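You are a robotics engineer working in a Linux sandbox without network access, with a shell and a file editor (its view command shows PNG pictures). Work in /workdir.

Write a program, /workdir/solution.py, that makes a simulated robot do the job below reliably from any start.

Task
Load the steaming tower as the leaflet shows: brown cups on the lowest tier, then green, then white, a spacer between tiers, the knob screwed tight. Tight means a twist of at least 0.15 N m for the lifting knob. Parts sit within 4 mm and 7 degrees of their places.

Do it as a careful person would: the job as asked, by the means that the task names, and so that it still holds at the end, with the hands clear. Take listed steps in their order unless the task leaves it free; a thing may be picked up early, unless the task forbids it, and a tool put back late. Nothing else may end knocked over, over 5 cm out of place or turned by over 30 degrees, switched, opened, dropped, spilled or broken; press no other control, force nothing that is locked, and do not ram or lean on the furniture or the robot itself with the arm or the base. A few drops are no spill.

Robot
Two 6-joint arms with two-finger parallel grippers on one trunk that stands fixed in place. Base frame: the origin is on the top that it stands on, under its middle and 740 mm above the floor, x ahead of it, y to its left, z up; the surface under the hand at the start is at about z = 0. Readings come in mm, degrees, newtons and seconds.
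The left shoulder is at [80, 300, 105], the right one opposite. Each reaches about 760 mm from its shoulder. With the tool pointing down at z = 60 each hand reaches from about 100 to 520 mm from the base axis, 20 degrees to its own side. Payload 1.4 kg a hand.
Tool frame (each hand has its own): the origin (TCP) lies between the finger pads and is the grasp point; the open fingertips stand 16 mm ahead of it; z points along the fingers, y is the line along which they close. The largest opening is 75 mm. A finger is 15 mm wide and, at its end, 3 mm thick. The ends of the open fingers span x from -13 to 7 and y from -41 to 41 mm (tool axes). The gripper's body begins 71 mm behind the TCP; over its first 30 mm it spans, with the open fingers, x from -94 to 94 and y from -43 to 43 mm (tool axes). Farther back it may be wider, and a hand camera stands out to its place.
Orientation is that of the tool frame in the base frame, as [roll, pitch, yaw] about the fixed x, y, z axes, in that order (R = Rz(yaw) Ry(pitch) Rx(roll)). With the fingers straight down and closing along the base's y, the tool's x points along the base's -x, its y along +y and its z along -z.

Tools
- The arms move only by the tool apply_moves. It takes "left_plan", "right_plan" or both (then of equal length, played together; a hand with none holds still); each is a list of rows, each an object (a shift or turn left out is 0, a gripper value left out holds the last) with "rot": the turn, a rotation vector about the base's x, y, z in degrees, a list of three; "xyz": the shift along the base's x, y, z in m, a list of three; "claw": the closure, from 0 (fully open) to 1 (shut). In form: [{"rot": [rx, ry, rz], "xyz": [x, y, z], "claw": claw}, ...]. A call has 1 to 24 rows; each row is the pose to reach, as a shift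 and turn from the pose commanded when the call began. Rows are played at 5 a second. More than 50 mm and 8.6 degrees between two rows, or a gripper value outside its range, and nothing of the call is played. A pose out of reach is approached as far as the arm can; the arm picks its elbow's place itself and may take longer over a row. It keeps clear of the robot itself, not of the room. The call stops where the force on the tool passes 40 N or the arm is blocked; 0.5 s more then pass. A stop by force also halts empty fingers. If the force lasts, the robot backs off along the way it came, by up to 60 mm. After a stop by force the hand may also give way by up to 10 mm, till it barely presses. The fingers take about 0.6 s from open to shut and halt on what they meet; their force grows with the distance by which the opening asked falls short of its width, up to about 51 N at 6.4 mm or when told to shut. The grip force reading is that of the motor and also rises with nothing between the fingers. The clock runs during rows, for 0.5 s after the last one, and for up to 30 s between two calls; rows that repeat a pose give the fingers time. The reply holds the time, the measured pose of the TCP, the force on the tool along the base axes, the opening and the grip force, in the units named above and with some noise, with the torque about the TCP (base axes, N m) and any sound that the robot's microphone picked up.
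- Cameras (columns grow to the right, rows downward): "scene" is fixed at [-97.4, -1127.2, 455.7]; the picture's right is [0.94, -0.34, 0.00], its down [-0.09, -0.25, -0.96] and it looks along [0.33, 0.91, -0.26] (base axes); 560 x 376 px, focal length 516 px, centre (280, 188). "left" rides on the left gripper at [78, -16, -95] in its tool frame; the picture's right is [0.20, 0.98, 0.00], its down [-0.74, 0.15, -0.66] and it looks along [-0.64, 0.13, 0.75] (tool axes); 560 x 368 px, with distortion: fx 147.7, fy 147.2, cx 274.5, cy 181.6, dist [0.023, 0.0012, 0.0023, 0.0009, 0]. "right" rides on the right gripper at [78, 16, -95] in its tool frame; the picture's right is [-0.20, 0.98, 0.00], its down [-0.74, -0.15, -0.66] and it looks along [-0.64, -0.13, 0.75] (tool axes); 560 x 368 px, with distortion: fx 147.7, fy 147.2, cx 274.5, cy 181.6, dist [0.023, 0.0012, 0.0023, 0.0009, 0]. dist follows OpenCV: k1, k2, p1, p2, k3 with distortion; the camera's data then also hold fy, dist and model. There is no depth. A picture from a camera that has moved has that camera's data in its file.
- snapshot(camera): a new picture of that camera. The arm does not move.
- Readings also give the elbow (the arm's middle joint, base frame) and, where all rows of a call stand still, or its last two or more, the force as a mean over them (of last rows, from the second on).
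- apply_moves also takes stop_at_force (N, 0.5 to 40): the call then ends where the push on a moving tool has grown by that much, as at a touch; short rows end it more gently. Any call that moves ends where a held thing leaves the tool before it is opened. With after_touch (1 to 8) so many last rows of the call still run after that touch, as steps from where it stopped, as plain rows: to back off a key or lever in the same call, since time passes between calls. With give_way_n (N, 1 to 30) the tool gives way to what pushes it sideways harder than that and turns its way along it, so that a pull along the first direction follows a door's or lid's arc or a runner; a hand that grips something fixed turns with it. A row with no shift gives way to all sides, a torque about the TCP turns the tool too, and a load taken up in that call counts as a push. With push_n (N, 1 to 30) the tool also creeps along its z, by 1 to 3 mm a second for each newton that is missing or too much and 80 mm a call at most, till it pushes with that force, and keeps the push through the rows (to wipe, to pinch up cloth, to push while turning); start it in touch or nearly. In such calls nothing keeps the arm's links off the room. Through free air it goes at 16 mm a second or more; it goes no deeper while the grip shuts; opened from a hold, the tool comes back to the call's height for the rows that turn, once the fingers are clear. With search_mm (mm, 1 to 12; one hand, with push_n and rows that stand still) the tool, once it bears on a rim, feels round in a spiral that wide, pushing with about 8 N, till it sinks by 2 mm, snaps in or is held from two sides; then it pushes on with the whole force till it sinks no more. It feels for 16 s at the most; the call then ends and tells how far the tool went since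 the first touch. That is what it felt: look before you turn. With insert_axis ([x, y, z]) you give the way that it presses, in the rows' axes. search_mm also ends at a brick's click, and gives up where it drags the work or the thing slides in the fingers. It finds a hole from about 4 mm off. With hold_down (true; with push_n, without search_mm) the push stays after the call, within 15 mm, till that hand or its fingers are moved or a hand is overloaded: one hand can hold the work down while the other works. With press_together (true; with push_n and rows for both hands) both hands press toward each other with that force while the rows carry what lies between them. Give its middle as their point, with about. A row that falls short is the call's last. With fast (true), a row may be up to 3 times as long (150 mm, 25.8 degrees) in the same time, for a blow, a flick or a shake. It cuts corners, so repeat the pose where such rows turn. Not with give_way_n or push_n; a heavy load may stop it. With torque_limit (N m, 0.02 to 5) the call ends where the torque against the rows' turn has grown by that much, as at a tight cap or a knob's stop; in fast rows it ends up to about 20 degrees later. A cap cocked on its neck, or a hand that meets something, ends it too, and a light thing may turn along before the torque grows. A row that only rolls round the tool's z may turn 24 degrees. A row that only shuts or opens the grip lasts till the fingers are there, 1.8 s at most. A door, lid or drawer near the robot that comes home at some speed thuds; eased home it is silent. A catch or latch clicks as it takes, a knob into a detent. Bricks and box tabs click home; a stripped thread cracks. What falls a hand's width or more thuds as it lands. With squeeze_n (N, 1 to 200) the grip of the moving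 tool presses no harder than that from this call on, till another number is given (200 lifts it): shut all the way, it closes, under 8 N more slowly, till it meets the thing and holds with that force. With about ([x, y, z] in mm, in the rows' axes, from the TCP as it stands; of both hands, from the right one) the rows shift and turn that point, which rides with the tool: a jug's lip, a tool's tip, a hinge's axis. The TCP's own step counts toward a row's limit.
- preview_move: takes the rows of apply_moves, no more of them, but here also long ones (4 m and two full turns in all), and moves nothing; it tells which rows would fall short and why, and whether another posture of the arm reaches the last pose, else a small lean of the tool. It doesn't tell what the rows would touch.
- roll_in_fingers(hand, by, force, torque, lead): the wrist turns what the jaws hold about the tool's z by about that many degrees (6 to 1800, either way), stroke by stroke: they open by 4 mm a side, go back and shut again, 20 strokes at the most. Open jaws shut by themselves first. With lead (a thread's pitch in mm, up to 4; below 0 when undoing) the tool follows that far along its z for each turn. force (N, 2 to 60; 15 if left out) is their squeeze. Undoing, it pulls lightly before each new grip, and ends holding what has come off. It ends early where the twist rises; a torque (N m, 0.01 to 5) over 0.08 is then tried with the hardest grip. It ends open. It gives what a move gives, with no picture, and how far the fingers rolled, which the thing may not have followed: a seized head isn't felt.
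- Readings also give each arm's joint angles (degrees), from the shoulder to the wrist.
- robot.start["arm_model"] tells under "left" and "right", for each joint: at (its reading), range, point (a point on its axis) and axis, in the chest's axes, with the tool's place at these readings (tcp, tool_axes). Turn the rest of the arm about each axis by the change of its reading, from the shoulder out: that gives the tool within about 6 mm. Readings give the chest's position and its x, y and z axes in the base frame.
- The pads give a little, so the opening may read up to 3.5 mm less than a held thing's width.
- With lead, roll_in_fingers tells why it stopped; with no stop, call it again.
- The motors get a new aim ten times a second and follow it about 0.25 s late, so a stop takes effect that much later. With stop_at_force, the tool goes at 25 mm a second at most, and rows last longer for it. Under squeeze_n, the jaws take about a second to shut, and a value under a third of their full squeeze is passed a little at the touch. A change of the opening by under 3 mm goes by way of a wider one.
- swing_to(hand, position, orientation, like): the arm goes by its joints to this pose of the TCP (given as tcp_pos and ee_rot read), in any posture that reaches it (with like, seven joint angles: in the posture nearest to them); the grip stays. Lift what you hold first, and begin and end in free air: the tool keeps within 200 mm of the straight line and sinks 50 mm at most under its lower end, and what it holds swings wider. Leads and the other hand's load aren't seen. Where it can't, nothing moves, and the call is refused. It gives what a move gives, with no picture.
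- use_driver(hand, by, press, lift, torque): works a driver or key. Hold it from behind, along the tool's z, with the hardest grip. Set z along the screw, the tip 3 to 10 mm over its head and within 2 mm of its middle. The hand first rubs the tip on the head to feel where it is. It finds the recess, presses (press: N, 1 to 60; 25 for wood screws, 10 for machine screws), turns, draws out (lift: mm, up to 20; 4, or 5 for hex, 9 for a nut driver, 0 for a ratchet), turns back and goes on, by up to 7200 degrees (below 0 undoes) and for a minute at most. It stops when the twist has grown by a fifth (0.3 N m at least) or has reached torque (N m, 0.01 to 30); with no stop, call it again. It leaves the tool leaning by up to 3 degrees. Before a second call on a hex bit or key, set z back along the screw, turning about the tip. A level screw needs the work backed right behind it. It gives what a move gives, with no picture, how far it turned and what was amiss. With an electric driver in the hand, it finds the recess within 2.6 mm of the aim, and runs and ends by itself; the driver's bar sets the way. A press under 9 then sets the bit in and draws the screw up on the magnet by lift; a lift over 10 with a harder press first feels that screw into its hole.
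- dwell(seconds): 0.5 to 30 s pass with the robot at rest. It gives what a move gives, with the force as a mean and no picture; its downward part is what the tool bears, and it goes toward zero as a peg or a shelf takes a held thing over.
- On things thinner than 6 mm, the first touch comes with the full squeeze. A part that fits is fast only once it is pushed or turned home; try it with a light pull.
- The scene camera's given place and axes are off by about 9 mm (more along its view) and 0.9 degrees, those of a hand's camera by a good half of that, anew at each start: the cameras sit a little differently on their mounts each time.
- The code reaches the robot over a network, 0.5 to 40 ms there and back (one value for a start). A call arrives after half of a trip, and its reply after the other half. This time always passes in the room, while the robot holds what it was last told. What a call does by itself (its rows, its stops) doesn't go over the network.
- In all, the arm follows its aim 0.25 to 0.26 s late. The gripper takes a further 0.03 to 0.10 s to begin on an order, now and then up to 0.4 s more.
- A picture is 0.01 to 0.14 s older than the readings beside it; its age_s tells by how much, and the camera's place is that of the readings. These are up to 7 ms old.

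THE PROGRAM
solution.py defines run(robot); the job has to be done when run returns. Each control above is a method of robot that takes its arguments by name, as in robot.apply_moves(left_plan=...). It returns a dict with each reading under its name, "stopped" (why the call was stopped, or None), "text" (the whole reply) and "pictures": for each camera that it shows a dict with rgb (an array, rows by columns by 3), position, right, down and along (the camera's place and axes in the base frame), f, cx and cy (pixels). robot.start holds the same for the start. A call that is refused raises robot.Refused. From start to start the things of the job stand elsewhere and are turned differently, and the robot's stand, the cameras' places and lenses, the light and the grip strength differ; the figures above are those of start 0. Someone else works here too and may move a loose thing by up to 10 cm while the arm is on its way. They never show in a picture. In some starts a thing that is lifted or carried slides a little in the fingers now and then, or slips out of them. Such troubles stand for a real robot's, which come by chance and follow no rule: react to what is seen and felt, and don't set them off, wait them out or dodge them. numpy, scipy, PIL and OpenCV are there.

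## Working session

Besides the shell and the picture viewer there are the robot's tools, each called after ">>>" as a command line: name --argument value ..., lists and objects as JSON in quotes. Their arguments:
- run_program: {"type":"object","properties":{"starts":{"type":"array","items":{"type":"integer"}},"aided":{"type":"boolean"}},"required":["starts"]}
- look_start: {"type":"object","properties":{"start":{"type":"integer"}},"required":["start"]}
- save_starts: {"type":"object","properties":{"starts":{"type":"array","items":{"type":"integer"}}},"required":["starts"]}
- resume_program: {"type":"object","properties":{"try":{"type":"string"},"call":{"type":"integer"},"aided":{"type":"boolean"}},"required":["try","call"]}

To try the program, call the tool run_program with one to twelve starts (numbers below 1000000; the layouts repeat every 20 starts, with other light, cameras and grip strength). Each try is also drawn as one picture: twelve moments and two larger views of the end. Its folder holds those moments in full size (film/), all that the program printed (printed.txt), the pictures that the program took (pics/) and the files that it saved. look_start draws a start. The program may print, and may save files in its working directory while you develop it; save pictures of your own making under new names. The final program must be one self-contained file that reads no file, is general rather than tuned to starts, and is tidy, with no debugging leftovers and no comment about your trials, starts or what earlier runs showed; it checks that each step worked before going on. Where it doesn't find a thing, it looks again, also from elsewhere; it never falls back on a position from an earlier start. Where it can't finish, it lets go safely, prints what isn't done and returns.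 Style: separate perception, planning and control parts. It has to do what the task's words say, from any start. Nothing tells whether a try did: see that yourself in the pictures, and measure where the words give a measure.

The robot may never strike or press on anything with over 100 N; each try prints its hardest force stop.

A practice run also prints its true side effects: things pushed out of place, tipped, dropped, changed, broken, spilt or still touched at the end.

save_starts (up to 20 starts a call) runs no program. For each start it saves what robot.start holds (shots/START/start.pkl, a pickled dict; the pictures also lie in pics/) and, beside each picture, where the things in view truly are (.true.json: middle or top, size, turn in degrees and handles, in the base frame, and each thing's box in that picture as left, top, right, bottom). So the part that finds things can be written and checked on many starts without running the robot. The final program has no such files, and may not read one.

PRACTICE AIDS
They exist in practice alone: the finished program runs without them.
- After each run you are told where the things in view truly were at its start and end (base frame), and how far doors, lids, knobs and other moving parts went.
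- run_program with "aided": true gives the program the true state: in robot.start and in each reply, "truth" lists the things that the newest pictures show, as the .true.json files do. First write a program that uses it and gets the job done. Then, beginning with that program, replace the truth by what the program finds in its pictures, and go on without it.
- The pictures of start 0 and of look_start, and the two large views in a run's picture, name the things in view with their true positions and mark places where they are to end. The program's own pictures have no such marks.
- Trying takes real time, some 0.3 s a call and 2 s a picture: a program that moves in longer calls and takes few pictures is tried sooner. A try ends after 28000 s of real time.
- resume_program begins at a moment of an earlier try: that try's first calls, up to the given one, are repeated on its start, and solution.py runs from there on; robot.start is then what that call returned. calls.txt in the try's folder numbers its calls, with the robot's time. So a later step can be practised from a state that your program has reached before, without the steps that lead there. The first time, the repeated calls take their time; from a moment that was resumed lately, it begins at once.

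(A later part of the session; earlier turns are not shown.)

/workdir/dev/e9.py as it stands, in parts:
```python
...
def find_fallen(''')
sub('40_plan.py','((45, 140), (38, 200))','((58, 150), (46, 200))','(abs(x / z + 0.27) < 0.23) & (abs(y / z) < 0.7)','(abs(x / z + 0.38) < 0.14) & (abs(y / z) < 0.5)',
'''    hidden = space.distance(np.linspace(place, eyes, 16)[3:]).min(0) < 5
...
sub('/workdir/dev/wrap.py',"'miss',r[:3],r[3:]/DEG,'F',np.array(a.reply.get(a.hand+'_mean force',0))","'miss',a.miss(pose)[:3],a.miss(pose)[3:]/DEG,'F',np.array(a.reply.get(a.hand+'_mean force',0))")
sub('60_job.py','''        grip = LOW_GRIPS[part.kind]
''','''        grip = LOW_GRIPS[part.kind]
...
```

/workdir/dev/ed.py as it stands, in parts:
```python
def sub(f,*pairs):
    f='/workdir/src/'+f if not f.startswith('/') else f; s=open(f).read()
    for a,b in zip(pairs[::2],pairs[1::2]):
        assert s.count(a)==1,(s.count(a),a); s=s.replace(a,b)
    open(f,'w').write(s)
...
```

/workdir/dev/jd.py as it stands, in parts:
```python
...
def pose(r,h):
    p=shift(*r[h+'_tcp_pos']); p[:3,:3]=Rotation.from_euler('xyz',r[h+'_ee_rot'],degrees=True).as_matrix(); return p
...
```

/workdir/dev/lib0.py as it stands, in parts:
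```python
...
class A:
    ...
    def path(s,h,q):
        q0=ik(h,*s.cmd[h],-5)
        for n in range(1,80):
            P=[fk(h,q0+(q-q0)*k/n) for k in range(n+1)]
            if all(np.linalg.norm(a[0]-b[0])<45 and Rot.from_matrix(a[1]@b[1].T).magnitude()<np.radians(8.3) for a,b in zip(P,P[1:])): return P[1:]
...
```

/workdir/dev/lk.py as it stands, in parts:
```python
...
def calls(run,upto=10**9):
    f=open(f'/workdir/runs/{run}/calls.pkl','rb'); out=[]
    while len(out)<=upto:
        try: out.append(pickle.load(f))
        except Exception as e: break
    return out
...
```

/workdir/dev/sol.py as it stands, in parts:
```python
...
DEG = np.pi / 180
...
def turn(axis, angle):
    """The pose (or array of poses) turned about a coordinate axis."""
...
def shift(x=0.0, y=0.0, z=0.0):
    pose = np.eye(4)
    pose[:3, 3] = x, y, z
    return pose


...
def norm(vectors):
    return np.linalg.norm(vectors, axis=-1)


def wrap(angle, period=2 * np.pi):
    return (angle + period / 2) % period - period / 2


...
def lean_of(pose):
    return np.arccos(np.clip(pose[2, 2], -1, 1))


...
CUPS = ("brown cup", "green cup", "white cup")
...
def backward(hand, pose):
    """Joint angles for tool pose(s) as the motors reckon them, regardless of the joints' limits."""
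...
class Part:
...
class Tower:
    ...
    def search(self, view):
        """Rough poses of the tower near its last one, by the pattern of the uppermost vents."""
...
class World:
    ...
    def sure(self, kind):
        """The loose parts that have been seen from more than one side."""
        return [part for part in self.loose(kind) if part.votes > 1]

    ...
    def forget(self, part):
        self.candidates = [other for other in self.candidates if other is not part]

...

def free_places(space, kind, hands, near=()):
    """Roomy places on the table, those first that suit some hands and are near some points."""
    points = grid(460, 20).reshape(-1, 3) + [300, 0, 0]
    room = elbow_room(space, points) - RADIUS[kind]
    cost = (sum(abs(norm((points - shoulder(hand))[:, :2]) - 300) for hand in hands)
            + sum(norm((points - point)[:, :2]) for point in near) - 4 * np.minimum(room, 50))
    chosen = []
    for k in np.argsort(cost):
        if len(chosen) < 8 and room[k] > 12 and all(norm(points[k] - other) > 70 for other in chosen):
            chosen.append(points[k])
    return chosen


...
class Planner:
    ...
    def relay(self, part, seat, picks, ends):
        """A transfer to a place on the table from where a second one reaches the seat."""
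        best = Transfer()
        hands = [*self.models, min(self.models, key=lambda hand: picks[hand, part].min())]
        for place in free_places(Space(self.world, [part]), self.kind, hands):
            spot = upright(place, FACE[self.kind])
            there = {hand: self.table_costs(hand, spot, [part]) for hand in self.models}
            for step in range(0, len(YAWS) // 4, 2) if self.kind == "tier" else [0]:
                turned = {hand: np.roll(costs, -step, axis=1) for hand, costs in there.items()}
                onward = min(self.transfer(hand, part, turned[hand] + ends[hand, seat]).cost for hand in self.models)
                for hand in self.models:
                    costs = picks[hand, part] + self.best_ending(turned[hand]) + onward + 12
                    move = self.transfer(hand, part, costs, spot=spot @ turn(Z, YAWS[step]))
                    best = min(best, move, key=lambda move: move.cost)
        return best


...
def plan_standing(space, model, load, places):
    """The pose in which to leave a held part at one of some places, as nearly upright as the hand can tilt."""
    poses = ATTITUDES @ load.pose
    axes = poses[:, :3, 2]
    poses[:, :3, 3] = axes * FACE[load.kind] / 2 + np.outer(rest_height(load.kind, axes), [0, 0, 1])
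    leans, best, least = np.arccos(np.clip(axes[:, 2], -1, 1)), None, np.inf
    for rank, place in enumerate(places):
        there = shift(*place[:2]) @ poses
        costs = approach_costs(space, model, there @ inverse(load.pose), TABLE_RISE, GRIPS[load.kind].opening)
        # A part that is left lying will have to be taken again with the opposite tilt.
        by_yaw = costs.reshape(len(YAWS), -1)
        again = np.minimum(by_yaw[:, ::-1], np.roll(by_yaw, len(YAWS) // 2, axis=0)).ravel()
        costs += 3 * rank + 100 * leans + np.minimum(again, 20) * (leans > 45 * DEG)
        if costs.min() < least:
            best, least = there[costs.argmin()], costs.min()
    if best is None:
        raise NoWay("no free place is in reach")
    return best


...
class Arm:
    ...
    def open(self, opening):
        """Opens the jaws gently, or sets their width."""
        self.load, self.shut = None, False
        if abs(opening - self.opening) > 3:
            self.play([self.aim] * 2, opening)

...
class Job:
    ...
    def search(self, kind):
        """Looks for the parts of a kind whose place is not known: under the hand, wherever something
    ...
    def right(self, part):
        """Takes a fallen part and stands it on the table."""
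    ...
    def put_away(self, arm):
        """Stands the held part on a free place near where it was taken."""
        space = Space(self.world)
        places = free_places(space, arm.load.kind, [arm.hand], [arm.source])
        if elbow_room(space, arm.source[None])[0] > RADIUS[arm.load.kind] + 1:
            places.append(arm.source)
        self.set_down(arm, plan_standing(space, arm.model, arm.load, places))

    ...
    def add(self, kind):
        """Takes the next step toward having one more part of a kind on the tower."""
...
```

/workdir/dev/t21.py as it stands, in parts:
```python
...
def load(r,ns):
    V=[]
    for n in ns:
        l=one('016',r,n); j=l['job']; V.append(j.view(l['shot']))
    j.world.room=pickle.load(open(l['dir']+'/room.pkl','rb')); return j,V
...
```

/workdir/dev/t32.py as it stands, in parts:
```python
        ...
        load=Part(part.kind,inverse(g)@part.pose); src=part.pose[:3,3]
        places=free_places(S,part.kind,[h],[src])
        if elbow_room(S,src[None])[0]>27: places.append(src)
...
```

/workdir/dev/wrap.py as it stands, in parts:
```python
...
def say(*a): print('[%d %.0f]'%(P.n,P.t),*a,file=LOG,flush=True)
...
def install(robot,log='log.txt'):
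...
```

```bash
cd /workdir/dev; python - <<'EOF'
from ed import *
sub('40_plan.py',"def free_places(space, kind, hands, near=()):","def free_places(space, kind, count, hands, near=()):",
"len(chosen) < 8 and","len(chosen) < count and","self.kind, hands):","self.kind, 8, hands):","costs += 3 * rank + 100","costs += rank + 100")
sub('60_job.py',"free_places(space, arm.load.kind, [arm.hand]","free_places(space, arm.load.kind, 18, [arm.hand]")
sub('/workdir/dev/t32.py',"free_places(S,part.kind,[h]","free_places(S,part.kind,18,[h]")
EOF
python build.py; cat > devflip.py <<'EOF'
import sys, os, traceback; sys.path.insert(0,'/workdir/dev')
import wrap, sol, numpy as np
from sol import shift,turn,X,Part,CUPS
def run(robot):
    start=int(os.getcwd().split('start')[1]); add=sol.Job.add; done=set()
    flip=shift(z=-10)@turn(X,np.pi)@shift(z=10)
    def add2(job,kind):
        n=len(job.world.tower.stack)
        if n==16 or start<1000 and n==10: job.world.tower.tight=True; return
        if start>=1000 and n in (0,8,13) and n not in done:
            done.add(n); p=job.world.sure(kind)[start%2]; job.world.forget(p); wrap.say('INJECT flip',kind,p.pose[:3,3])
            job.right(Part(kind,p.pose@flip)); f=job.search(kind)
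            if f and abs(sol.lean_of(f.pose)-np.pi/2)<.3: job.right(Part(kind,f.pose@flip))
            wrap.say('INJECT done')
        return add(job,kind)
    sol.Job.add=add2
    try: sol.run(wrap.install(robot))
    except Exception as e:
        wrap.LOG.write(traceback.format_exc()); wrap.LOG.flush(); raise SystemExit('crash: %r'%e)
EOF
cp devflip.py ../solution.py;  (python t32.py 1 12 >/tmp/a.txt & python t32.py 2 12 > /tmp/b.txt; wait); cat /tmp/a.txt /tmp/b.txt | grep -o -E "layout.*step [0-9]+|lean [0-9]+|NOROUTE|no .*" | tr '\n' ' '
```

```text
layout 8 step 8 lean 95 lean 0 layout 4 step 3 lean 95 lean 0 layout 5 step 8 lean 95 lean 0 layout 5 step 1 lean 95 lean 0 layout 14 step 15 lean 95 lean 0 layout 6 step 0 lean 95 lean 10 layout 16 step 3 lean 95 lean 0 layout 16 step 9 lean 95 lean 0 layout 8 step 2 lean 105 lean 95 lean 0 NOROUTE layout 18 step 1 lean 100 lean 0 layout 10 step 9 lean 95 lean 0 layout 19 step 13 lean 95 lean 0 layout 16 step 3 lean 95 lean 0 layout 6 step 9 lean 95 lean 0 layout 10 step 3 lean 95 lean 0 layout 19 step 2 lean 95 lean 0 layout 14 step 8 lean 95 lean 0 layout 9 step 12 lean 95 lean 0 layout 1 step 0 lean 105 NOROUTE lean 95 lean 5 layout 4 step 13 lean 95 lean 0 layout 11 step 13 lean 95 lean 0 layout 6 step 7 lean 95 lean 10 layout 19 step 6 lean 95 lean 0 layout 19 step 2 lean 95 lean 0 NOROUTE 
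```

>>> run_program --starts '[203,205,208,1009,1012]' --aided true

```text
start 203: the program ran to its end; ended at 501 s after 361 calls; force stops 0; side effects: none; picture: runs/018_start203/film.png
truly, at the start (base frame, mm): tower base middle [322.0, -53.0, 66.0], turned -89.0 degrees; bean cake cup middle [335.0, -367.0, 13.0], turned 145.0 degrees; bean cake cup middle [190.0, -188.0, 13.0], turned -107.0 degrees; bean cake cup middle [499.0, -280.0, 13.0], turned 20.0 degrees; bean cake cup middle [417.0, -282.0, 13.0], turned -121.0 degrees; tier spacer middle [216.0, 72.0, 13.0], turned -56.0 degrees; cup tier middle [408.0, 151.0, 9.0], turned -73.0 degrees; pandan cake cup middle [149.0, -346.0, 13.0], turned -9.0 degrees; pandan cake cup middle [499.0, -197.0, 13.0], turned -27.0 degrees; pandan cake cup middle [335.0, -280.0, 13.0], turned 98.0 degrees; pandan cake cup middle [532.0, -390.0, 13.0], turned 44.0 degrees; cup tier middle [293.0, 367.0, 9.0], turned 2.0 degrees; shrimp cake cup middle [424.0, -400.0, 13.0], turned -98.0 degrees; shrimp cake cup middle [335.0, -197.0, 13.0], turned 51.0 degrees; shrimp cake cup middle [245.0, -304.0, 13.0], turned -44.0 degrees; shrimp cake cup middle [417.0, -195.0, 13.0], turned -168.0 degrees
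truly, at the end (base frame, mm): tower base middle [322.0, -53.0, 66.0], turned -89.0 degrees; bean cake cup middle [321.0, -3.0, 20.0], turned -147.0 degrees; bean cake cup middle [272.0, -54.0, 20.0], turned -9.0 degrees; bean cake cup middle [372.0, -53.0, 20.0], turned 66.0 degrees; bean cake cup middle [322.0, -102.0, 20.0], turned -93.0 degrees; cup tier middle [408.0, 151.0, 9.0], turned -73.0 degrees; pandan cake cup middle [371.0, -52.0, 63.0], turned 7.0 degrees; pandan cake cup middle [323.0, -102.0, 63.0], turned 154.0 degrees; pandan cake cup middle [321.0, -3.0, 63.0], turned 144.0 degrees; pandan cake cup middle [271.0, -54.0, 63.0], turned -165.0 degrees; tier spacer middle [258.0, 148.0, 13.0], turned -55.0 degrees; cup tier middle [322.0, -53.0, 68.0], turned -89.0 degrees; shrimp cake cup middle [424.0, -400.0, 13.0], turned -98.0 degrees; shrimp cake cup middle [335.0, -197.0, 13.0], turned 51.0 degrees; shrimp cake cup middle [245.0, -304.0, 13.0], turned -44.0 degrees; shrimp cake cup middle [417.0, -195.0, 13.0], turned -168.0 degrees
Step 1: the brown cup has left the fingers.
Step 10: the hand does not get to its place.
Not done: put on a spacer, put on a tier, put on a white cup, put on a white cup, put on a white cup, put on a white cup, put on a knob.

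start 205: the program ran to its end; ended at 619 s after 456 calls; force stops 0; side effects: none; picture: runs/018_start205/film.png
truly, at the start (base frame, mm): tower base middle [329.0, 152.0, 66.0], turned -87.0 degrees; bean cake cup middle [335.0, -204.0, 13.0], turned 153.0 degrees; bean cake cup middle [142.0, 51.0, 13.0], turned -118.0 degrees; bean cake cup middle [514.0, -86.0, 13.0], turned 166.0 degrees; bean cake cup middle [417.0, -82.0, 13.0], turned -121.0 degrees; tier spacer middle [185.0, 269.0, 13.0], turned -127.0 degrees; cup tier middle [438.0, 350.0, 9.0], turned -78.0 degrees; pandan cake cup middle [135.0, -175.0, 13.0], turned 15.0 degrees; pandan cake cup middle [499.0, 3.0, 13.0], turned -27.0 degrees; pandan cake cup middle [336.0, -84.0, 13.0], turned 96.0 degrees; pandan cake cup middle [502.0, -195.0, 13.0], turned 66.0 degrees; tier spacer middle [297.0, 292.0, 13.0], turned -99.0 degrees; cup tier middle [206.0, 516.0, 9.0], turned -107.0 degrees; shrimp cake cup middle [417.0, -165.0, 13.0], turned -74.0 degrees; shrimp cake cup middle [336.0, 5.0, 13.0], turned -21.0 degrees; shrimp cake cup middle [132.0, -68.0, 13.0], turned -69.0 degrees
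truly, at the end (base frame, mm): tower base middle [329.0, 152.0, 66.0], turned -87.0 degrees; bean cake cup middle [330.0, 102.0, 20.0], turned 73.0 degrees; bean cake cup middle [278.0, 149.0, 20.0], turned -154.0 degrees; tier spacer middle [185.0, 269.0, 13.0], turned -127.0 degrees; cup tier middle [438.0, 350.0, 9.0], turned -78.0 degrees; pandan cake cup middle [279.0, 149.0, 63.0], turned 168.0 degrees; pandan cake cup middle [327.0, 201.0, 63.0], turned 164.0 degrees; pandan cake cup middle [378.0, 154.0, 63.0], turned -118.0 degrees; pandan cake cup middle [331.0, 101.0, 63.0], turned 99.0 degrees; cup tier middle [329.0, 152.0, 68.0], turned -177.0 degrees; shrimp cake cup middle [417.0, -165.0, 13.0], turned -74.0 degrees; shrimp cake cup middle [336.0, 5.0, 13.0], turned -21.0 degrees; shrimp cake cup middle [132.0, -68.0, 13.0], turned -69.0 degrees; shrimp cake cup middle [416.0, 0.0, 13.0], turned 170.0 degrees; lifting knob middle [493.0, 186.0, 14.0], turned -79.0 degrees; long slat middle [343.0, -430.0, 17.0], turned -1.0 degrees
Step 4: the hand does not get to its place.
Step 7: the green cup's place is out of reach with this grasp.
Step 9: the hand does not get to its place.
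Step 9: the green cup or the tower has moved.
Step 9: the hand does not get to its place.
Step 10: the green cup is not seen on its seat.
Not done: put on a spacer, put on a tier, put on a white cup, put on a white cup, put on a white cup, put on a white cup, put on a knob.

start 208: the program ran to its end; ended at 731 s after 461 calls; force stops 0; side effects: none; picture: runs/018_start208/film.png
truly, at the start (base frame, mm): tower base middle [284.0, 146.0, 66.0], turned -90.0 degrees; bean cake cup middle [334.0, -173.0, 13.0], turned 146.0 degrees; bean cake cup middle [201.0, 11.0, 13.0], turned -97.0 degrees; bean cake cup middle [525.0, -90.0, 13.0], turned 7.0 degrees; bean cake cup middle [417.0, -82.0, 13.0], turned -121.0 degrees; tier spacer middle [288.0, 316.0, 13.0], turned -100.0 degrees; cup tier middle [443.0, 342.0, 9.0], turned -85.0 degrees; pandan cake cup middle [235.0, -167.0, 13.0], turned -1.0 degrees; pandan cake cup middle [500.0, -7.0, 13.0], turned -12.0 degrees; pandan cake cup middle [335.0, -80.0, 13.0], turned 98.0 degrees; tier spacer middle [154.0, 206.0, 13.0], turned 165.0 degrees; cup tier middle [193.0, 510.0, 9.0], turned -79.0 degrees; shrimp cake cup middle [459.0, -164.0, 13.0], turned -100.0 degrees; shrimp cake cup middle [335.0, 3.0, 13.0], turned 51.0 degrees; shrimp cake cup middle [218.0, -81.0, 13.0], turned -48.0 degrees; shrimp cake cup middle [423.0, 20.0, 13.0], turned -174.0 degrees
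truly, at the end (base frame, mm): tower base middle [284.0, 146.0, 66.0], turned -90.0 degrees; bean cake cup middle [284.0, 95.0, 20.0], turned 71.0 degrees; bean cake cup middle [234.0, 147.0, 20.0], turned -79.0 degrees; cup tier middle [284.0, 146.0, 68.0], turned -90.0 degrees; pandan cake cup middle [283.0, 196.0, 63.0], turned 42.0 degrees; pandan cake cup middle [234.0, 146.0, 63.0], turned -95.0 degrees; pandan cake cup middle [334.0, 145.0, 63.0], turned 15.0 degrees; pandan cake cup middle [282.0, 96.0, 63.0], turned -163.0 degrees; tier spacer middle [154.0, 206.0, 13.0], turned 165.0 degrees; cup tier middle [193.0, 510.0, 9.0], turned -79.0 degrees; shrimp cake cup middle [459.0, -164.0, 13.0], turned -100.0 degrees; shrimp cake cup middle [335.0, 3.0, 13.0], turned 51.0 degrees; shrimp cake cup middle [218.0, -82.0, 13.0], turned -48.0 degrees; shrimp cake cup middle [423.0, 20.0, 13.0], turned -174.0 degrees; lifting knob middle [467.0, 190.0, 14.0], turned -85.0 degrees; long slat middle [343.0, -430.0, 17.0], turned -1.0 degrees
Step 3: the brown cup has left the fingers.
Step 3: the brown cup has left the fingers.
Step 4: the brown cup's place is out of reach with this grasp.
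Step 8: the green cup has left the fingers.
Not done: put on a spacer, put on a tier, put on a white cup, put on a white cup, put on a white cup, put on a white cup, put on a knob.

start 1009: the program ran to its end; ended at 497 s after 288 calls; force stops 0; side effects: none; picture: runs/018_start1009/film.png
truly, at the start (base frame, mm): tower base middle [300.0, 138.0, 66.0], turned -89.0 degrees; bean cake cup middle [334.0, -186.0, 13.0], turned 117.0 degrees; bean cake cup middle [253.0, 5.0, 13.0], turned -90.0 degrees; bean cake cup middle [519.0, -84.0, 13.0], turned 2.0 degrees; bean cake cup middle [417.0, -82.0, 13.0], turned -121.0 degrees; tier spacer middle [159.0, 218.0, 13.0], turned -95.0 degrees; cup tier middle [430.0, 341.0, 9.0], turned -80.0 degrees; pandan cake cup middle [236.0, -194.0, 13.0], turned 23.0 degrees; pandan cake cup middle [443.0, 86.0, 13.0], turned 4.0 degrees; pandan cake cup middle [338.0, -98.0, 13.0], turned 93.0 degrees; tier spacer middle [215.0, 293.0, 13.0], turned -62.0 degrees; cup tier middle [200.0, 475.0, 9.0], turned -139.0 degrees; shrimp cake cup middle [438.0, -198.0, 13.0], turned -81.0 degrees; shrimp cake cup middle [335.0, 3.0, 13.0], turned 51.0 degrees; shrimp cake cup middle [236.0, -73.0, 13.0], turned -173.0 degrees; shrimp cake cup middle [475.0, 7.0, 13.0], turned 176.0 degrees
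truly, at the end (base frame, mm): tower base middle [300.0, 138.0, 66.0], turned -89.0 degrees; bean cake cup middle [139.0, -460.0, 13.0], turned 10.0 degrees; bean cake cup middle [253.0, 5.0, 13.0], turned -90.0 degrees; bean cake cup middle [519.0, -84.0, 13.0], turned 2.0 degrees; bean cake cup middle [417.0, -82.0, 13.0], turned -121.0 degrees; tier spacer middle [159.0, 218.0, 13.0], turned -95.0 degrees; cup tier middle [430.0, 341.0, 9.0], turned -80.0 degrees; pandan cake cup middle [443.0, 86.0, 13.0], turned 4.0 degrees; pandan cake cup middle [338.0, -98.0, 13.0], turned 93.0 degrees; pandan cake cup middle [555.0, -175.0, 13.0], turned 54.0 degrees; tier spacer middle [215.0, 293.0, 13.0], turned -62.0 degrees; cup tier middle [200.0, 475.0, 9.0], turned -139.0 degrees; shrimp cake cup middle [438.0, -198.0, 13.0], turned -81.0 degrees; shrimp cake cup middle [335.0, 3.0, 13.0], turned 51.0 degrees; shrimp cake cup middle [236.0, -73.0, 13.0], turned -173.0 degrees; shrimp cake cup middle [475.0, 7.0, 13.0], turned 176.0 degrees
Step 1: the hand does not get to its place.
Step 1: the hand does not get to its place.
Step 1: the hand does not get to its place.
Step 1: the hand does not get to its place.
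Step 1: the hand does not get to its place.
Step 1: the hand does not get to its place.
Step 1: the hand does not get to its place.
Step 1: the hand does not get to its place.
Step 1: the hand does not get to its place.
Step 1: the hand does not get to its place.
Not done: put on a brown cup, put on a brown cup, put on a brown cup, put on a brown cup, put on a spacer, put on a tier, put on a green cup, put on a green cup, put on a green cup, put on a green cup, put on a spacer, put on a tier, put on a white cup, put on a white cup, put on a white cup, put on a white cup, put on a knob, tighten the knob.

start 1012: the program ran to its end; ended at 1141 s after 698 calls; force stops 0; side effects: none; picture: runs/018_start1012/film.png
truly, at the start (base frame, mm): tower base middle [313.0, 150.0, 66.0], turned -90.0 degrees; bean cake cup middle [335.0, -167.0, 13.0], turned 145.0 degrees; bean cake cup middle [137.0, 94.0, 13.0], turned -90.0 degrees; bean cake cup middle [499.0, -80.0, 13.0], turned 20.0 degrees; bean cake cup middle [417.0, -82.0, 13.0], turned -121.0 degrees; tier spacer middle [218.0, 260.0, 13.0], turned -109.0 degrees; cup tier middle [437.0, 352.0, 9.0], turned -80.0 degrees; pandan cake cup middle [132.0, -166.0, 13.0], turned 3.0 degrees; pandan cake cup middle [499.0, 3.0, 13.0], turned -27.0 degrees; pandan cake cup middle [335.0, -80.0, 13.0], turned 98.0 degrees; pandan cake cup middle [503.0, -170.0, 13.0], turned -21.0 degrees; tier spacer middle [304.0, 311.0, 13.0], turned -65.0 degrees; cup tier middle [287.0, 513.0, 9.0], turned -98.0 degrees; shrimp cake cup middle [422.0, -184.0, 13.0], turned -88.0 degrees; shrimp cake cup middle [315.0, 7.0, 13.0], turned 44.0 degrees; shrimp cake cup middle [186.0, 15.0, 13.0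], turned -12.0 degrees
truly, at the end (base frame, mm): tower base middle [313.0, 150.0, 66.0], turned -90.0 degrees; bean cake cup middle [263.0, 150.0, 20.0], turned -71.0 degrees; bean cake cup middle [314.0, 100.0, 20.0], turned 156.0 degrees; cup tier middle [313.0, 151.0, 68.0], turned -91.0 degrees; pandan cake cup middle [361.0, 150.0, 63.0], turned 168.0 degrees; pandan cake cup middle [262.0, 152.0, 63.0], turned 107.0 degrees; pandan cake cup middle [311.0, 101.0, 63.0], turned -1.0 degrees; cup tier middle [313.0, 151.0, 111.0], turned 180.0 degrees; shrimp cake cup middle [312.0, 100.0, 106.0], turned 66.0 degrees; shrimp cake cup middle [262.0, 152.0, 106.0], turned 51.0 degrees; shrimp cake cup middle [312.0, 201.0, 106.0], turned 10.0 degrees; shrimp cake cup middle [362.0, 151.0, 106.0], turned -16.0 degrees; lifting knob middle [450.0, 140.0, 14.0], turned -79.0 degrees; long slat middle [343.0, -430.0, 17.0], turned -1.0 degrees; long slat middle [347.0, -382.0, 17.0], turned 0.0 degrees; mould board middle [333.0, -600.0, 13.0], turned -90.0 degrees
Step 1: the brown cup has left the fingers.
Step 2: the brown cup is not where it was.
Step 7: the green cup has left the fingers.
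Step 9: the green cup has left the fingers.
Step 11: the spacer is not where it was.
Step 11: the spacer is not where it was.
Step 11: the spacer is not where it was.
Not done: put on a knob.
```

```bash
cd /workdir/runs; for s in 203 205; do echo == $s; grep -B7 -A1 -E "HITCH.*(get to its place)" 018_start$s/log.txt | cut -c1-170; done; echo; grep -E "INJECT|FOUND|SETDOWN|HITCH" 018_start1012/log.txt | cut -c1-170; echo; head -40 018_start1009/log.txt | cut -c1-170
```

```text
== 203
[306 456]   track 0 [0. 0. 0.]
[308 458]   glide z47.6 miss [ 1.3 -2.1  5. ] [-0.1 -0.2  0.1] F 0 w 69.9
[310 459]   glide z47.6 miss [ 1.3 -2.1  5.1] [-0.1 -0.2  0.2] F 0 w 69.9
[312 461]   glide z47.6 miss [ 1.3 -2.3  5.1] [-0.2 -0.2  0.2] F 0 w 69.9
[314 462]   glide z47.6 miss [ 1.3 -2.3  5.1] [-0.2 -0.2  0.2] F 0 w 69.9
[316 464]   glide z31.6 miss [ 1.3 -2.3 21.1] [-0.2 -0.2  0.2] F 0 w 69.9
[318 465]   glide z31.6 miss [ 1.3 -2.2 21. ] [-0.2 -0.2  0.2] F 0 w 69.9
[318 465] HITCH in pick the hand does not get to its place
[318 465] RECOVER
== 205
[131 205] PLACED brown cup [('bean c', -1.6, -0.9, 20.0, -154.0, 0)]
[131 205] PLAN brown cup left cost 21 [418.3 -82.1] tilt 0 seat [ 0. 50. 14.] spot None
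[139 227]   track 0 [0. 0. 0.]
[140 229]   glide z47.5 miss [10.2 -7.5  1.3] [-3.  -2.2  0.1] F [-1.3  0.9 -0. ] w 69.8
[141 230]   glide z47.5 miss [  9.1 -10.2   3.4] [-3.4 -2.5 -0.1] F [-2.5  2.6 -1.2] w 69.8
[142 232]   glide z47.5 miss [  9.  -10.   -1.3] [-2.9 -2.2 -0.1] F [0.4 0.6 0.2] w 69.8
[143 233]   glide z47.5 miss [ 12.1 -11.7   2.8] [-3.5 -3.1 -0.1] F [-0.9  1.5 -0.4] w 69.8
[143 233] HITCH in pick the hand does not get to its place
[143 233] RECOVER
--
[292 457]   track 0 [0. 0. 0.]
[294 459]   glide z47.2 miss [ 2.  -1.3 14.6] [-1.1 -0.2 -0.2] F 0 w 70.1
[296 460]   glide z47.2 miss [1.1 1.6 7.1] [-0.1 -0.1 -0.2] F 0 w 70.1
[298 462]   glide z47.2 miss [1.1 2.5 7.3] [ 0.  -0.1 -0.3] F 0 w 70.1
[300 463]   glide z47.2 miss [1.  2.6 7.2] [ 0.  -0.1 -0.3] F 0 w 70.1
[302 465]   glide z31.2 miss [ 1.   2.7 23.2] [ 0.  -0.1 -0.3] F 0 w 70.1
[304 466]   glide z31.2 miss [ 0.7  2.7 22.9] [ 0.1 -0.1 -0.3] F 0 w 70.1
[304 466] HITCH in pick the hand does not get to its place
[304 466] RECOVER
--
[317 488]   track 0 [0. 0. 0.]
[319 492]   glide z47.2 miss [-0.9 -4.3  2. ] [-0.9  0.7  2.2] F 0 w 70.1
[321 493]   glide z47.2 miss [-1.2 -4.3  2.1] [-0.9  0.7  2.1] F 0 w 70.1
[323 495]   glide z47.2 miss [-1.6 -4.   2.1] [-0.9  0.7  2. ] F 0 w 70.1
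[325 496]   glide z47.2 miss [-1.8 -4.1  2.2] [-0.9  0.7  2. ] F 0 w 70.1
[327 498]   glide z31.2 miss [-1.9 -4.  18. ] [-0.9  0.7  1.9] F 0 w 70.1
[329 499]   glide z31.2 miss [-2.  -3.9 18.1] [-0.9  0.7  1.9] F 0 w 70.1
[329 499] HITCH in pick the hand does not get to its place
[329 499] RECOVER

[58 82] INJECT flip brown cup [ 336.4 -167.    26. ]
[73 128] SETDOWN [ 248.7 -133.5   26.1] 90 [('bean c', 12.3, -2.5, 26.0, 60.0, 90)]
[79 140] FOUND (array([ 261.7, -135.8,   26. ]), 90, [('bean c', -0.7, -0.2, 26.0, 60.0, 90)])
[88 160] HITCH in glide the brown cup has left the fingers
[97 173] FOUND (array([ 264.5, -130.6,   26. ]), 90, [('bean c', -1.5, -0.4, 26.0, 60.0, 90)])
[112 206] SETDOWN [ 319.6 -179.    27.2] 5 [('bean c', 3.4, 2.0, 13.0, 129.0, 0)]
[139 253] HITCH in confirm the brown cup is not where it was
[147 266] FOUND None
[288 476] HITCH in glide the green cup has left the fingers
[299 502] FOUND None
[348 581] INJECT flip green cup [502.1   4.   26. ]
[365 616] SETDOWN [441.6 307.1  27. ] 85 []
[372 634] FOUND None
[372 634] INJECT done
[382 649] HITCH in glide the green cup has left the fingers
[391 664] FOUND None
[452 750] HITCH in confirm the spacer is not where it was
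[458 758] HITCH in confirm the spacer is not where it was
[465 769] HITCH in confirm the spacer is not where it was
[474 788] FOUND None
[546 880] INJECT flip white cup [402.2   3.9  26. ]
[561 909] SETDOWN [248.8 -66.5  26.1] 90 []
[568 927] FOUND (array([261.6, -69.9,  26. ]), 90, [])
[584 964] SETDOWN [260.5 -58.8  27.4] 6 []
[584 964] INJECT done
[590 974] FOUND (array([259. , -60.5,  13. ]), 180, [])
[607 1012] SETDOWN [248.8 -66.6  25.9] 95 []
[614 1028] FOUND None

[58 85] tower [300.3 139.2  19.3   0.    0.    0.9] {'brown': [11, 9, 8, 8], 'green': [11, 10, 7, 6], 'white': [13, 11, 10, 9], 'space': [7, 6], 'tier': [10, 6], 'knob': 
[58 85] INJECT flip brown cup [ 334.2 -186.4   26. ]
[62 110]   glide z46.6 miss [ 1.6 -0.6  2.1] [-0.1 -0.5 -0. ] F [-0.8  0.4  1.8] w 70.0
[63 112]   glide z22.6 miss [-0.9  1.6  0.3] [ 0.1 -0.   0.1] F [ 0.2 -0.8  1.9] w 70.0
[64 113]   glide z22.6 miss [-0.3  0.7  0.4] [ 0. -0. -0.] F [-0.2  0.3  1.1] w 70.0
[65 115]   closed 51.3 12.2
[66 117]   glide z62.8 miss [-4.5 -2.7 -6. ] [-0.6  1.4  0.2] F [-0.4  0.8 -2.8] w 51.3
[69 132]   hold [ 6.8  0.  18. ] d [-0.  0.  0.] [ 0. -0. -0.] w 51.3
[69 132]   track 0 [0. 0. 0.]
[71 135]   glide z41.5 miss [-0.4 -0.6 -0.3] [-0.3 -0.7 -0.2] F [-0.7 -0.7  1.8] w 51.3
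[72 136]   glide z34.5 miss [-0.1  2.4  6.2] [ 1.1 -0.3 -0.2] F [-0.9 -0.7  4.4] w 51.3
[74 139]   glide z74.9 miss [0.6 1.2 0.5] [-1.8 -0.4  0.2] F [-0.1  0.  -1.9] w 64.5
[75 139]   track 0 [0. 0. 0.]
[75 139] SETDOWN [ 143.4 -447.4   26. ] 90 [('bean c', 0.6, -5.6, 26.0, -15.0, 90)]
[75 139] SEARCH brown cup [11, 8, 8, 1]
[77 142]   track 0 [0. 0. 0.]
[79 146]   track 0 [0. 0. 0.]
[81 150]   track 0 [0. 0. 0.]
[81 150] INSPECTED [ 143.4 -447.4   26. ] 3
[81 150] FOUND (array([ 144.5, -453. ,   26. ]), 90, [('bean c', -0.5, 0.0, 26.0, -15.0, 90)])
[86 163]   glide z56.6 miss [-0.1  0.3 -0.1] [ 0.4 -0.1 -0.1] F [0.4 1.2 1. ] w 70.2
[87 164]   glide z32.6 miss [ 0.1 -0.2  0.2] [ 0.3 -0.2 -0. ] F [0.5 1.3 1. ] w 70.2
[88 167]   closed 50.9 14.7
[89 168]   glide z71.8 miss [2.2 0.9 1. ] [-0.  -0.1  0.7] F [-0.5 -0.6 -2.2] w 50.9
[91 176]   hold [5.1 0.  2.9] d [ 0.  0. -0.] [-0. -0.  0.] w 50.9
[91 176]   track 0 [0. 0. 0.]
[93 179]   glide z32.8 miss [-0.  -1.8 -1.3] [-0.6  0.3  0.2] F [ 0.5 -0.1  0.6] w 50.9
[94 180]   glide z25.8 miss [-0.4 -0.4 -0. ] [0.5 0.5 0.3] F [-0.6  0.3  1.8] w 50.9
[96 183]   glide z65.7 miss [0.2 0.8 0.4] [ 0.2  0.1 -0. ] F [-0.2  0.2 -1.5] w 63.6
[97 183]   track 0 [0. 0. 0.]
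[97 183] SETDOWN [ 139.6 -458.8   27.4] 6 [('bean c', -0.6, -1.2, 13.0, 10.0, 180)]
[97 183] INJECT done
[97 183] SEARCH brown cup [11, 8, 8, 1]
[99 186]   track 0 [0. 0. 0.]
[101 190]   track 0 [0. 0. 0.]
[103 194]   track 0 [0. 0. 0.]
[103 194] INSPECTED [ 139.6 -458.8   26. ] 3
[103 194] FOUND (array([ 138.6, -460.6,   13. ]), 180, [('bean c', 0.4, 0.6, 13.0, 10.0, 180)])
[108 202]   glide z41.4 miss [-0.9 -0.  15.5] [ 0.1  0.2 -0.2] F 0 w 70.1
[110 204]   glide z41.4 miss [-0.1 -0.3 14.4] [0.1 0.3 0.1] F 0 w 70.1
```

```bash
cd /workdir/dev; cat > t34.py <<'EOF'
from lk import *
for run,ns in (('018_start203',[307,315]),('018_start205',[139,140,141,142,143,293,301,318,326]),('018_start1009',[107])):
    C=calls(run,max(ns))
    for n in ns:
        name,kw,r=C[n]
        if name!='apply_moves': continue
        h='left' if 'left_plan' in kw else 'right'
        print(run,n,h,kw[h+'_plan'][-1],r[h+'_tcp_pos'],r[h+'_joint angles'],[l for l in r['text'].split('\n') if not l.startswith(('left','right','chest','time'))])
EOF
python t34.py; sed -n '40,200p' ../runs/018_start1009/log.txt | grep -E "glide|FOUND" | cut -c1-120 | head -30
```

```text
018_start203 307 right {'xyz': [-0.0011004634312529334, 0.0045163882226442525, -0.026368151554384767], 'rot': [0.9377891419765677, 1.116000632803148, -0.15351707273329263]} [142.6, -349.6, 52.4] [-46.7, -21.6, 0.0, 140.7, 68.7, 86.5, 21.5] []
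018_start203 315 right {'xyz': [-0.004011873267941269, 0.007066928176009469, -0.02813536846546968], 'rot': [0.8623564150820828, 1.0479905368808575, -0.3748341435849258]} [142.9, -350.4, 52.3] [-46.8, -21.6, 0.0, 140.7, 68.6, 86.5, 21.5] []
018_start205 140 left {'xyz': [-0.01164023694968455, 0.012240512033220739, -0.042793565507254], 'rot': [4.4672074135051165, 6.5718653207752675, -0.2865055147753675]} [428.7, -99.2, 55.6] [42.4, 60.8, 0.0, 29.9, 82.3, 88.0, 111.8] []
018_start205 141 left {'xyz': [-0.0071331504680263716, -0.008256134349759407, 0.004152692693970224], 'rot': [-0.20589261289185876, -0.41569051336429746, -1.0080860677965382]} [425.3, -104.2, 58.1] [43.0, 60.6, 0.0, 29.8, 82.1, 88.1, 111.9] []
018_start205 142 left {'xyz': [0.0023820446951444297, 0.004187070723471549, -0.0018021310921139814], 'rot': [1.568092291021302, -1.1072223993967694, -0.04505023887914272]} [425.5, -103.6, 53.0] [43.0, 61.4, 0.0, 29.3, 82.4, 88.3, 111.8] []
018_start205 143 left {'xyz': [8.569391459582221e-05, 0.000735696622320404, 0.002312241237014575], 'rot': [0.11183580543607347, -0.1370728674797237, 0.1618739241550767]} [428.6, -105.3, 57.3] [43.0, 61.4, 0.0, 28.4, 82.2, 88.5, 111.8] []
018_start205 293 left {'xyz': [-0.002566485765234944, 0.005719744018295728, -0.007953976939020833], 'rot': [-0.06129242685076406, 0.7997424177643683, -0.12405797482787899]} [127.4, -188.3, 70.2] [83.3, 50.6, 0.0, 43.6, 84.7, 79.5, -110.6] []
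018_start205 301 left {'xyz': [-0.0010938494056220945, -0.00210469785329002, -0.028813234359931782], 'rot': [-0.15209953264352244, 1.6781101049934695, 1.4736538185438424]} [127.0, -183.8, 60.3] [83.3, 50.5, 0.0, 45.9, 83.8, 79.4, -110.6] []
018_start205 318 left {'xyz': [-0.010075487895443274, 0.002779871382946908, -0.01688523987995157], 'rot': [-2.3352706459051404, -4.042716801749095, -22.166942283029563]} [123.1, -191.7, 56.6] [81.0, 51.8, 0.0, 44.7, 70.6, 93.1, 32.5] []
018_start205 326 left {'xyz': [0.0053623653470393435, 0.009725153574013802, -0.05787191580196793], 'rot': [5.800522628637305, -2.2063302578883452, -2.928503999055396]} [122.1, -191.3, 56.9] [81.1, 51.6, 0.0, 45.0, 70.4, 92.9, 31.8] []
018_start1009 107 right {'xyz': [-0.004399781568660757, -0.001137962623935266, -0.017121389514486482], 'rot': [-0.12448992874632629, 0.9542340834163869, -0.9067558108334461]} [134.1, -454.9, 57.6] [-92.2, -39.2, 0.0, 150.2, 50.8, 49.3, -58.4] []
[110 204]   glide z41.4 miss [-0.1 -0.3 14.4] [0.1 0.3 0.1] F 0 w 70.1
[112 205]   glide z41.4 miss [-0.7 -1.9 14.2] [-0.4  0.3  0. ] F 0 w 70.1
[114 207]   glide z41.4 miss [-0.8 -1.9 14.1] [-0.4  0.3  0. ] F 0 w 70.1
[115 208]   glide z80.0 miss [ 0.7  0.8 -1.6] [0.1 0.1 0.2] F [ 0.1 -0.  -1.8] w 70.1
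[123 226] FOUND (array([ 139. , -460.4,   13. ]), 180, [('bean c', 0.0, 0.4, 13.0, 10.0, 180)])
[127 234]   glide z41.4 miss [-0.  -2.9 15.5] [-0.7  0.4  0.2] F 0 w 70.1
[129 235]   glide z41.4 miss [ 0.4 -2.2 13.5] [-0.5  0.4  0.3] F 0 w 70.1
[131 237]   glide z41.4 miss [-0.7 -2.4 13.4] [-0.3  0.4 -0. ] F 0 w 70.1
[133 239]   glide z41.4 miss [-0.8 -2.4 13.3] [-0.3  0.4 -0. ] F 0 w 70.1
[134 240]   glide z80.0 miss [ 0.2  2.4 -2.4] [0.5 0.1 0.4] F [ 0.3 -0.1 -1.9] w 70.1
[142 258] FOUND (array([ 138.9, -461. ,   13. ]), 180, [('bean c', 0.1, 1.0, 13.0, 10.0, 180)])
[146 266]   glide z41.4 miss [ 0.4 -1.6 15.9] [-0.5  0.2  0.1] F 0 w 70.1
[148 267]   glide z41.4 miss [-0.5 -2.4 16.2] [-0.7  0.2 -0.1] F 0 w 70.1
[150 269]   glide z41.4 miss [-0.3 -2.6 14.5] [-0.4  0.1 -0.2] F 0 w 70.1
[152 270]   glide z41.4 miss [-0.2 -2.4 14.2] [-0.2  0.2 -0.2] F 0 w 70.1
[153 272]   glide z80.0 miss [-0.5  1.7 -2.8] [0.3 0.  0.1] F [ 0.4  0.5 -1.4] w 70.1
[161 290] FOUND (array([ 139. , -460.7,   13. ]), 180, [('bean c', 0.0, 0.7, 13.0, 10.0, 180)])
[165 297]   glide z41.4 miss [ 0.9 -0.8 14.8] [0.1 0.  0.3] F 0 w 70.1
[167 299]   glide z41.4 miss [-0.3 -2.5 14.7] [-0.1  0.  -0. ] F 0 w 70.1
[169 300]   glide z41.4 miss [-0.2 -3.2 14.6] [-0.2  0.1 -0. ] F 0 w 70.1
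[171 302]   glide z41.4 miss [-0.1 -3.1 14.5] [-0.2  0.1  0.1] F 0 w 70.1
[172 303]   glide z80.0 miss [ 0.5  2.1 -2.3] [0.4 0.  0.1] F [ 0.4 -0.1 -1.3] w 70.1
[180 321] FOUND (array([ 138.8, -461.2,   13. ]), 180, [('bean c', 0.2, 1.2, 13.0, 10.0, 180)])
[184 329]   glide z41.4 miss [ 0.3  0.3 13.7] [ 0.5 -0.   0.4] F 0 w 70.1
[186 331]   glide z41.4 miss [ 0.6 -1.7 14.1] [0.  0.  0.4] F 0 w 70.1
[188 332]   glide z41.4 miss [ 0.3 -3.7 14.6] [-0.5  0.1  0.4] F 0 w 70.1
[190 334]   glide z41.4 miss [-0.3 -4.5 13.8] [-0.7  0.1  0.2] F 0 w 70.1
[191 335]   glide z80.0 miss [ 0.6  2.7 -2.9] [0.5 0.1 0.3] F [ 0.1  0.1 -1.7] w 70.1
[199 353] FOUND (array([ 138.5, -461.1,   13. ]), 180, [('bean c', 0.5, 1.1, 13.0, 10.0, 180)])
[203 361]   glide z41.4 miss [-1.9 -2.5 14.4] [-0.6  0.3 -0.4] F 0 w 70.1
```

```bash
cd /workdir/dev; cat > t35.py <<'EOF'
from lk import *
import re
out=[]
for d in sorted(glob.glob('/workdir/runs/01[1-8]*/calls.pkl')):
    f=open(d,'rb'); n=-1
    while 1:
        try: name,kw,r=pickle.load(f); n+=1
        except Exception: break
        if name!='apply_moves': continue
        h='left' if 'left_plan' in kw else 'right'
        t=[l for l in r['text'].split('\n') if 'reach' in l]
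        T=shift(*r[h+'_tcp_pos']); T[:3,:3]=Rotation.from_euler('xyz',r[h+'_ee_rot'],degrees=True).as_matrix()
        out.append((d.split('/')[3],n,h,T,r[h+'_width'],t,len(kw[h+'_plan'])))
pickle.dump(out,open('reach.pkl','wb'))
last=None
for d,n,h,T,w,t,k in out:
    if t and (last is None or norm(last-T[:3,3])>15): print(d,n,h,T[:3,3],(backward(h,T)/DEG).round(),w,k,t[0][-170:]); last=T[:3,3]
print(len(out))
EOF
python t35.py
```

```text
013_start104 187 left [330.5 -43.5  78.9] [-54.  28.  79.  54. -13. -32.] 36.0 2 left hand out of reach, approached as far as the arm can: row 1 (row 1: the arm can't take that pose from this posture; short by 0.0 mm and 3.0 degrees)
014_start112 55 right [ 259.2 -223.9  184. ] [21. -5. 95. 86.  0. -0.] 74.8 11 right hand out of reach, approached as far as the arm can: row 4 (row 4: joint 4 at its end (1 is at the shoulder); short by 9.0 mm and 2.0 degrees)
014_start112 278 left [ 148.1 -153.    36.5] [-85.  45.  62.  76.  -2. 109.] 69.6 3 left hand out of reach, approached as far as the arm can: row 1 (row 1: the arm would meet the robot's body; short by 8.0 mm and 1.0 degrees)
014_start115 220 right [ 134.7 -393.1   42. ] [-53. -23. 142.  61.   4.  20.] 70.2 4 right hand out of reach, approached as far as the arm can: row 1 (row 1: the arm would meet the robot's body; short by 7.0 mm and 0.0 degrees)
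014_start116 204 left [309.9 -37.9  81.1] [-55.  28.  78.  59. -12. -30.] 36.2 2 left hand out of reach, approached as far as the arm can: row 1 (row 1: the arm can't take that pose from this posture; short by 0.0 mm and 4.0 degrees)
014_start116 345 left [308.8 -39.2 125.2] [-55.  36.  56.  82. -14. -53.] 36.3 2 left hand out of reach, approached as far as the arm can: row 1 (row 1: the arm can't take that pose from this posture; short by 0.0 mm and 3.0 degrees)
014_start117 235 left [311.7 -45.4  82.3] [-55.  27.  80.  56. -11. -33.] 36.1 2 left hand out of reach, approached as far as the arm can: row 1 (row 1: the arm can't take that pose from this posture; short by 0.0 mm and 3.0 degrees)
014_start119 228 right [ 158.3 -285.5   79.2] [ -5. -31. 138.  74.   1.  35.] 64.1 21 right hand out of reach, approached as far as the arm can: row 18 (row 18: the arm would meet the robot's body; short by 4.0 mm and 0.0 degrees)
014_start123 244 right [ 141.4 -348.5   60.3] [-38. -32. 142.  69.   2.  23.] 69.9 5 right hand out of reach, approached as far as the arm can: row 2 (row 2: the arm would meet the robot's body; short by 8.0 mm and 0.0 degrees)
014_start123 252 right [ 145.9 -350.5   45.3] [-38. -30. 145.  65.   1.  23.] 69.9 4 right hand out of reach, approached as far as the arm can: row 1 (row 1: the arm would meet the robot's body; short by 11.0 mm and 1.0 degrees)
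014_start124 189 left [333.4 -44.5  79.4] [-54.  29.  79.  54. -13. -32.] 35.9 2 left hand out of reach, approached as far as the arm can: row 1 (row 1: the arm can't take that pose from this posture; short by 0.0 mm and 3.0 degrees)
014_start124 327 left [333.2 -43.2 121.7] [-54.  28.  70.  63. -14. -32.] 35.9 2 left hand out of reach, approached as far as the arm can: row 1 (row 1: the arm can't take that pose from this posture; short by 0.0 mm and 3.0 degrees)
015_start131 169 right [ 75.2 -28.5  91.4] [ 79.  -0. 112.  64.   2.  70.] 74.8 18 right hand out of reach, approached as far as the arm can: row 16 (row 16: the arm would meet the robot's body; short by 4.0 mm and 2.0 degrees)
015_start131 175 right [ 90.  -35.8  87.1] [ 92.  -1. 114.  64.  -0. -70.] 74.8 21 right hand out of reach, approached as far as the arm can: row 17 (row 17: the arm would meet the robot's body; short by 3.0 mm and 1.0 degrees)
015_start132 68 left [ 145.3 -154.    37.7] [-85.  44.  63.  75.  -1. 109.] 69.6 3 left hand out of reach, approached as far as the arm can: row 1 (row 1: the arm would meet the robot's body; short by 8.0 mm and 2.0 degrees)
015_start132 85 left [ 148.  -188.7  143.9] [-86.  45.  40.  84.  -4.  94.] 75.1 12 left hand out of reach, approached as far as the arm can: row 4 (row 4: the arm would meet the other arm; short by 8.0 mm and 4.0 degrees)
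015_start132 88 left [ 152.4 -190.8  169.8] [-86.  45.  34.  86.  -5.  87.] 75.1 15 left hand out of reach, approached as far as the arm can: row 3 (row 3: the arm would meet the other arm; short by 9.0 mm and 2.0 degrees)
015_start132 259 left [142.6 241.5 109.4] [-41. -25. 128.  80.  -3.   1.] 74.8 20 left hand out of reach, approached as far as the arm can: row 17 (row 17: the arm would meet the robot's body; short by 12.0 mm and 0.0 degrees)
015_start134 232 left [149.1 125.7 109. ] [-64. -44. 140.  47.  -3.  -5.] 19.7 10 left hand out of reach, approached as far as the arm can: row 5 (row 5: the arm would meet the robot's body; short by 2.0 mm and 6.0 degrees)
015_start135 185 right [ 135.6 -393.7   37. ] [-53. -23. 143.  60.   4.  21.] 69.7 4 right hand out of reach, approached as far as the arm can: row 2 (row 2: the arm would meet the robot's body; short by 8.0 mm and 1.0 degrees)
016_start142 525 left [ 222.9 -135.2  116.2] [-68.  30.  69.  57.   7.  16.] 36.1 2 left hand out of reach, approached as far as the arm can: row 1 (row 1: the arm can't take that pose from this posture; short by 0.0 mm and 4.0 degrees)
016_start152 107 right [ 76.9 -30.2  67.7] [ 94. -27. 146.  20.  20.  29.] 70.0 5 right hand out of reach, approached as far as the arm can: row 2 (row 2: the arm would meet the robot's body; short by 13.0 mm and 1.0 degrees)
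016_start155 1261 left [ 150.8 -215.   155.5] [-81.  47.  33.  71.  -1.   2.] 75.1 10 left hand out of reach, approached as far as the arm can: row 7 (row 7: the arm would meet the other arm; short by 10.0 mm and 1.0 degrees)
016_start159 246 left [  94.  -167.9  188.3] [-85.  46.  25.  87.   3.   0.] 34.2 17 left hand out of reach, approached as far as the arm can: row 4 (row 4: the arm would meet the other arm; short by 17.0 mm and 7.0 degrees)
016_start159 316 right [ 158.1 -286.3   79.9] [ -5. -31. 137.  74.   1.  35.] 63.8 21 right hand out of reach, approached as far as the arm can: row 18 (row 18: the arm would meet the robot's body; short by 5.0 mm and 0.0 degrees)
018_start1009 107 right [ 134.1 -454.9   57.6] [-92. -39. 150.  51. -41. -58.] 70.1 4 right hand out of reach, approached as far as the arm can: row 1 (row 1: the arm would meet the robot's body; short by 12.0 mm and 1.0 degrees)
018_start1012 308 left [ 147.5 -152.9   33.1] [-83.  47.  60.  78.   3. 111.] 70.0 3 left hand out of reach, approached as far as the arm can: row 1 (row 1: the arm would meet the robot's body; short by 5.0 mm and 1.0 degrees)
018_start1012 446 right [ 222.2 -359.7  202.9] [-30. -20. 102.  87.  -4.  23.] 64.0 14 right hand out of reach, approached as far as the arm can: row 7 (row 7: joint 4 at its end (1 is at the shoulder); short by 31.0 mm and 2.0 degrees)
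018_start203 307 right [ 142.6 -349.6   52.4] [-47. -22. 141.  69.  -3.  21.] 69.9 5 right hand out of reach, approached as far as the arm can: row 3 (row 3: the arm would meet the robot's body; short by 6.0 mm and 1.0 degrees)
018_start205 137 left [ 428.1 -100.9   82.1] [ -43.   58.   30.   82.    2. -112.] 69.8 2 left hand out of reach, approached as far as the arm can: row 1 (row 1: the arm can't take that pose from this posture; short by 0.0 mm and 3.0 degrees)
018_start205 293 left [ 127.4 -188.3   70.2] [-83.  51.  44.  85.  10. 111.] 70.1 5 left hand out of reach, approached as far as the arm can: row 1 (row 1: the arm would meet the robot's body; short by 5.0 mm and 1.0 degrees)
018_start205 308 left [ 124.2 -187.4  172.7] [-85.  46.  30.  84.   6.  56.] 70.1 23 left hand out of reach, approached as far as the arm can: row 13 (row 13: the arm would meet the other arm; short by 3.0 mm and 7.0 degrees)
018_start205 315 left [ 125.1 -193.6   84.1] [-80.  56.  30.  83.  -3. -49.] 70.1 13 left hand out of reach, approached as far as the arm can: row 7 (row 7: the arm would meet the robot's body; short by 5.0 mm and 1.0 degrees)
018_start205 318 left [ 123.1 -191.7   56.6] [-81.  52.  45.  71.  -3. -32.] 70.1 15 left hand out of reach, approached as far as the arm can: row 12 (row 12: the arm would meet the robot's body; short by 4.0 mm and 3.0 degrees)
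16186
```

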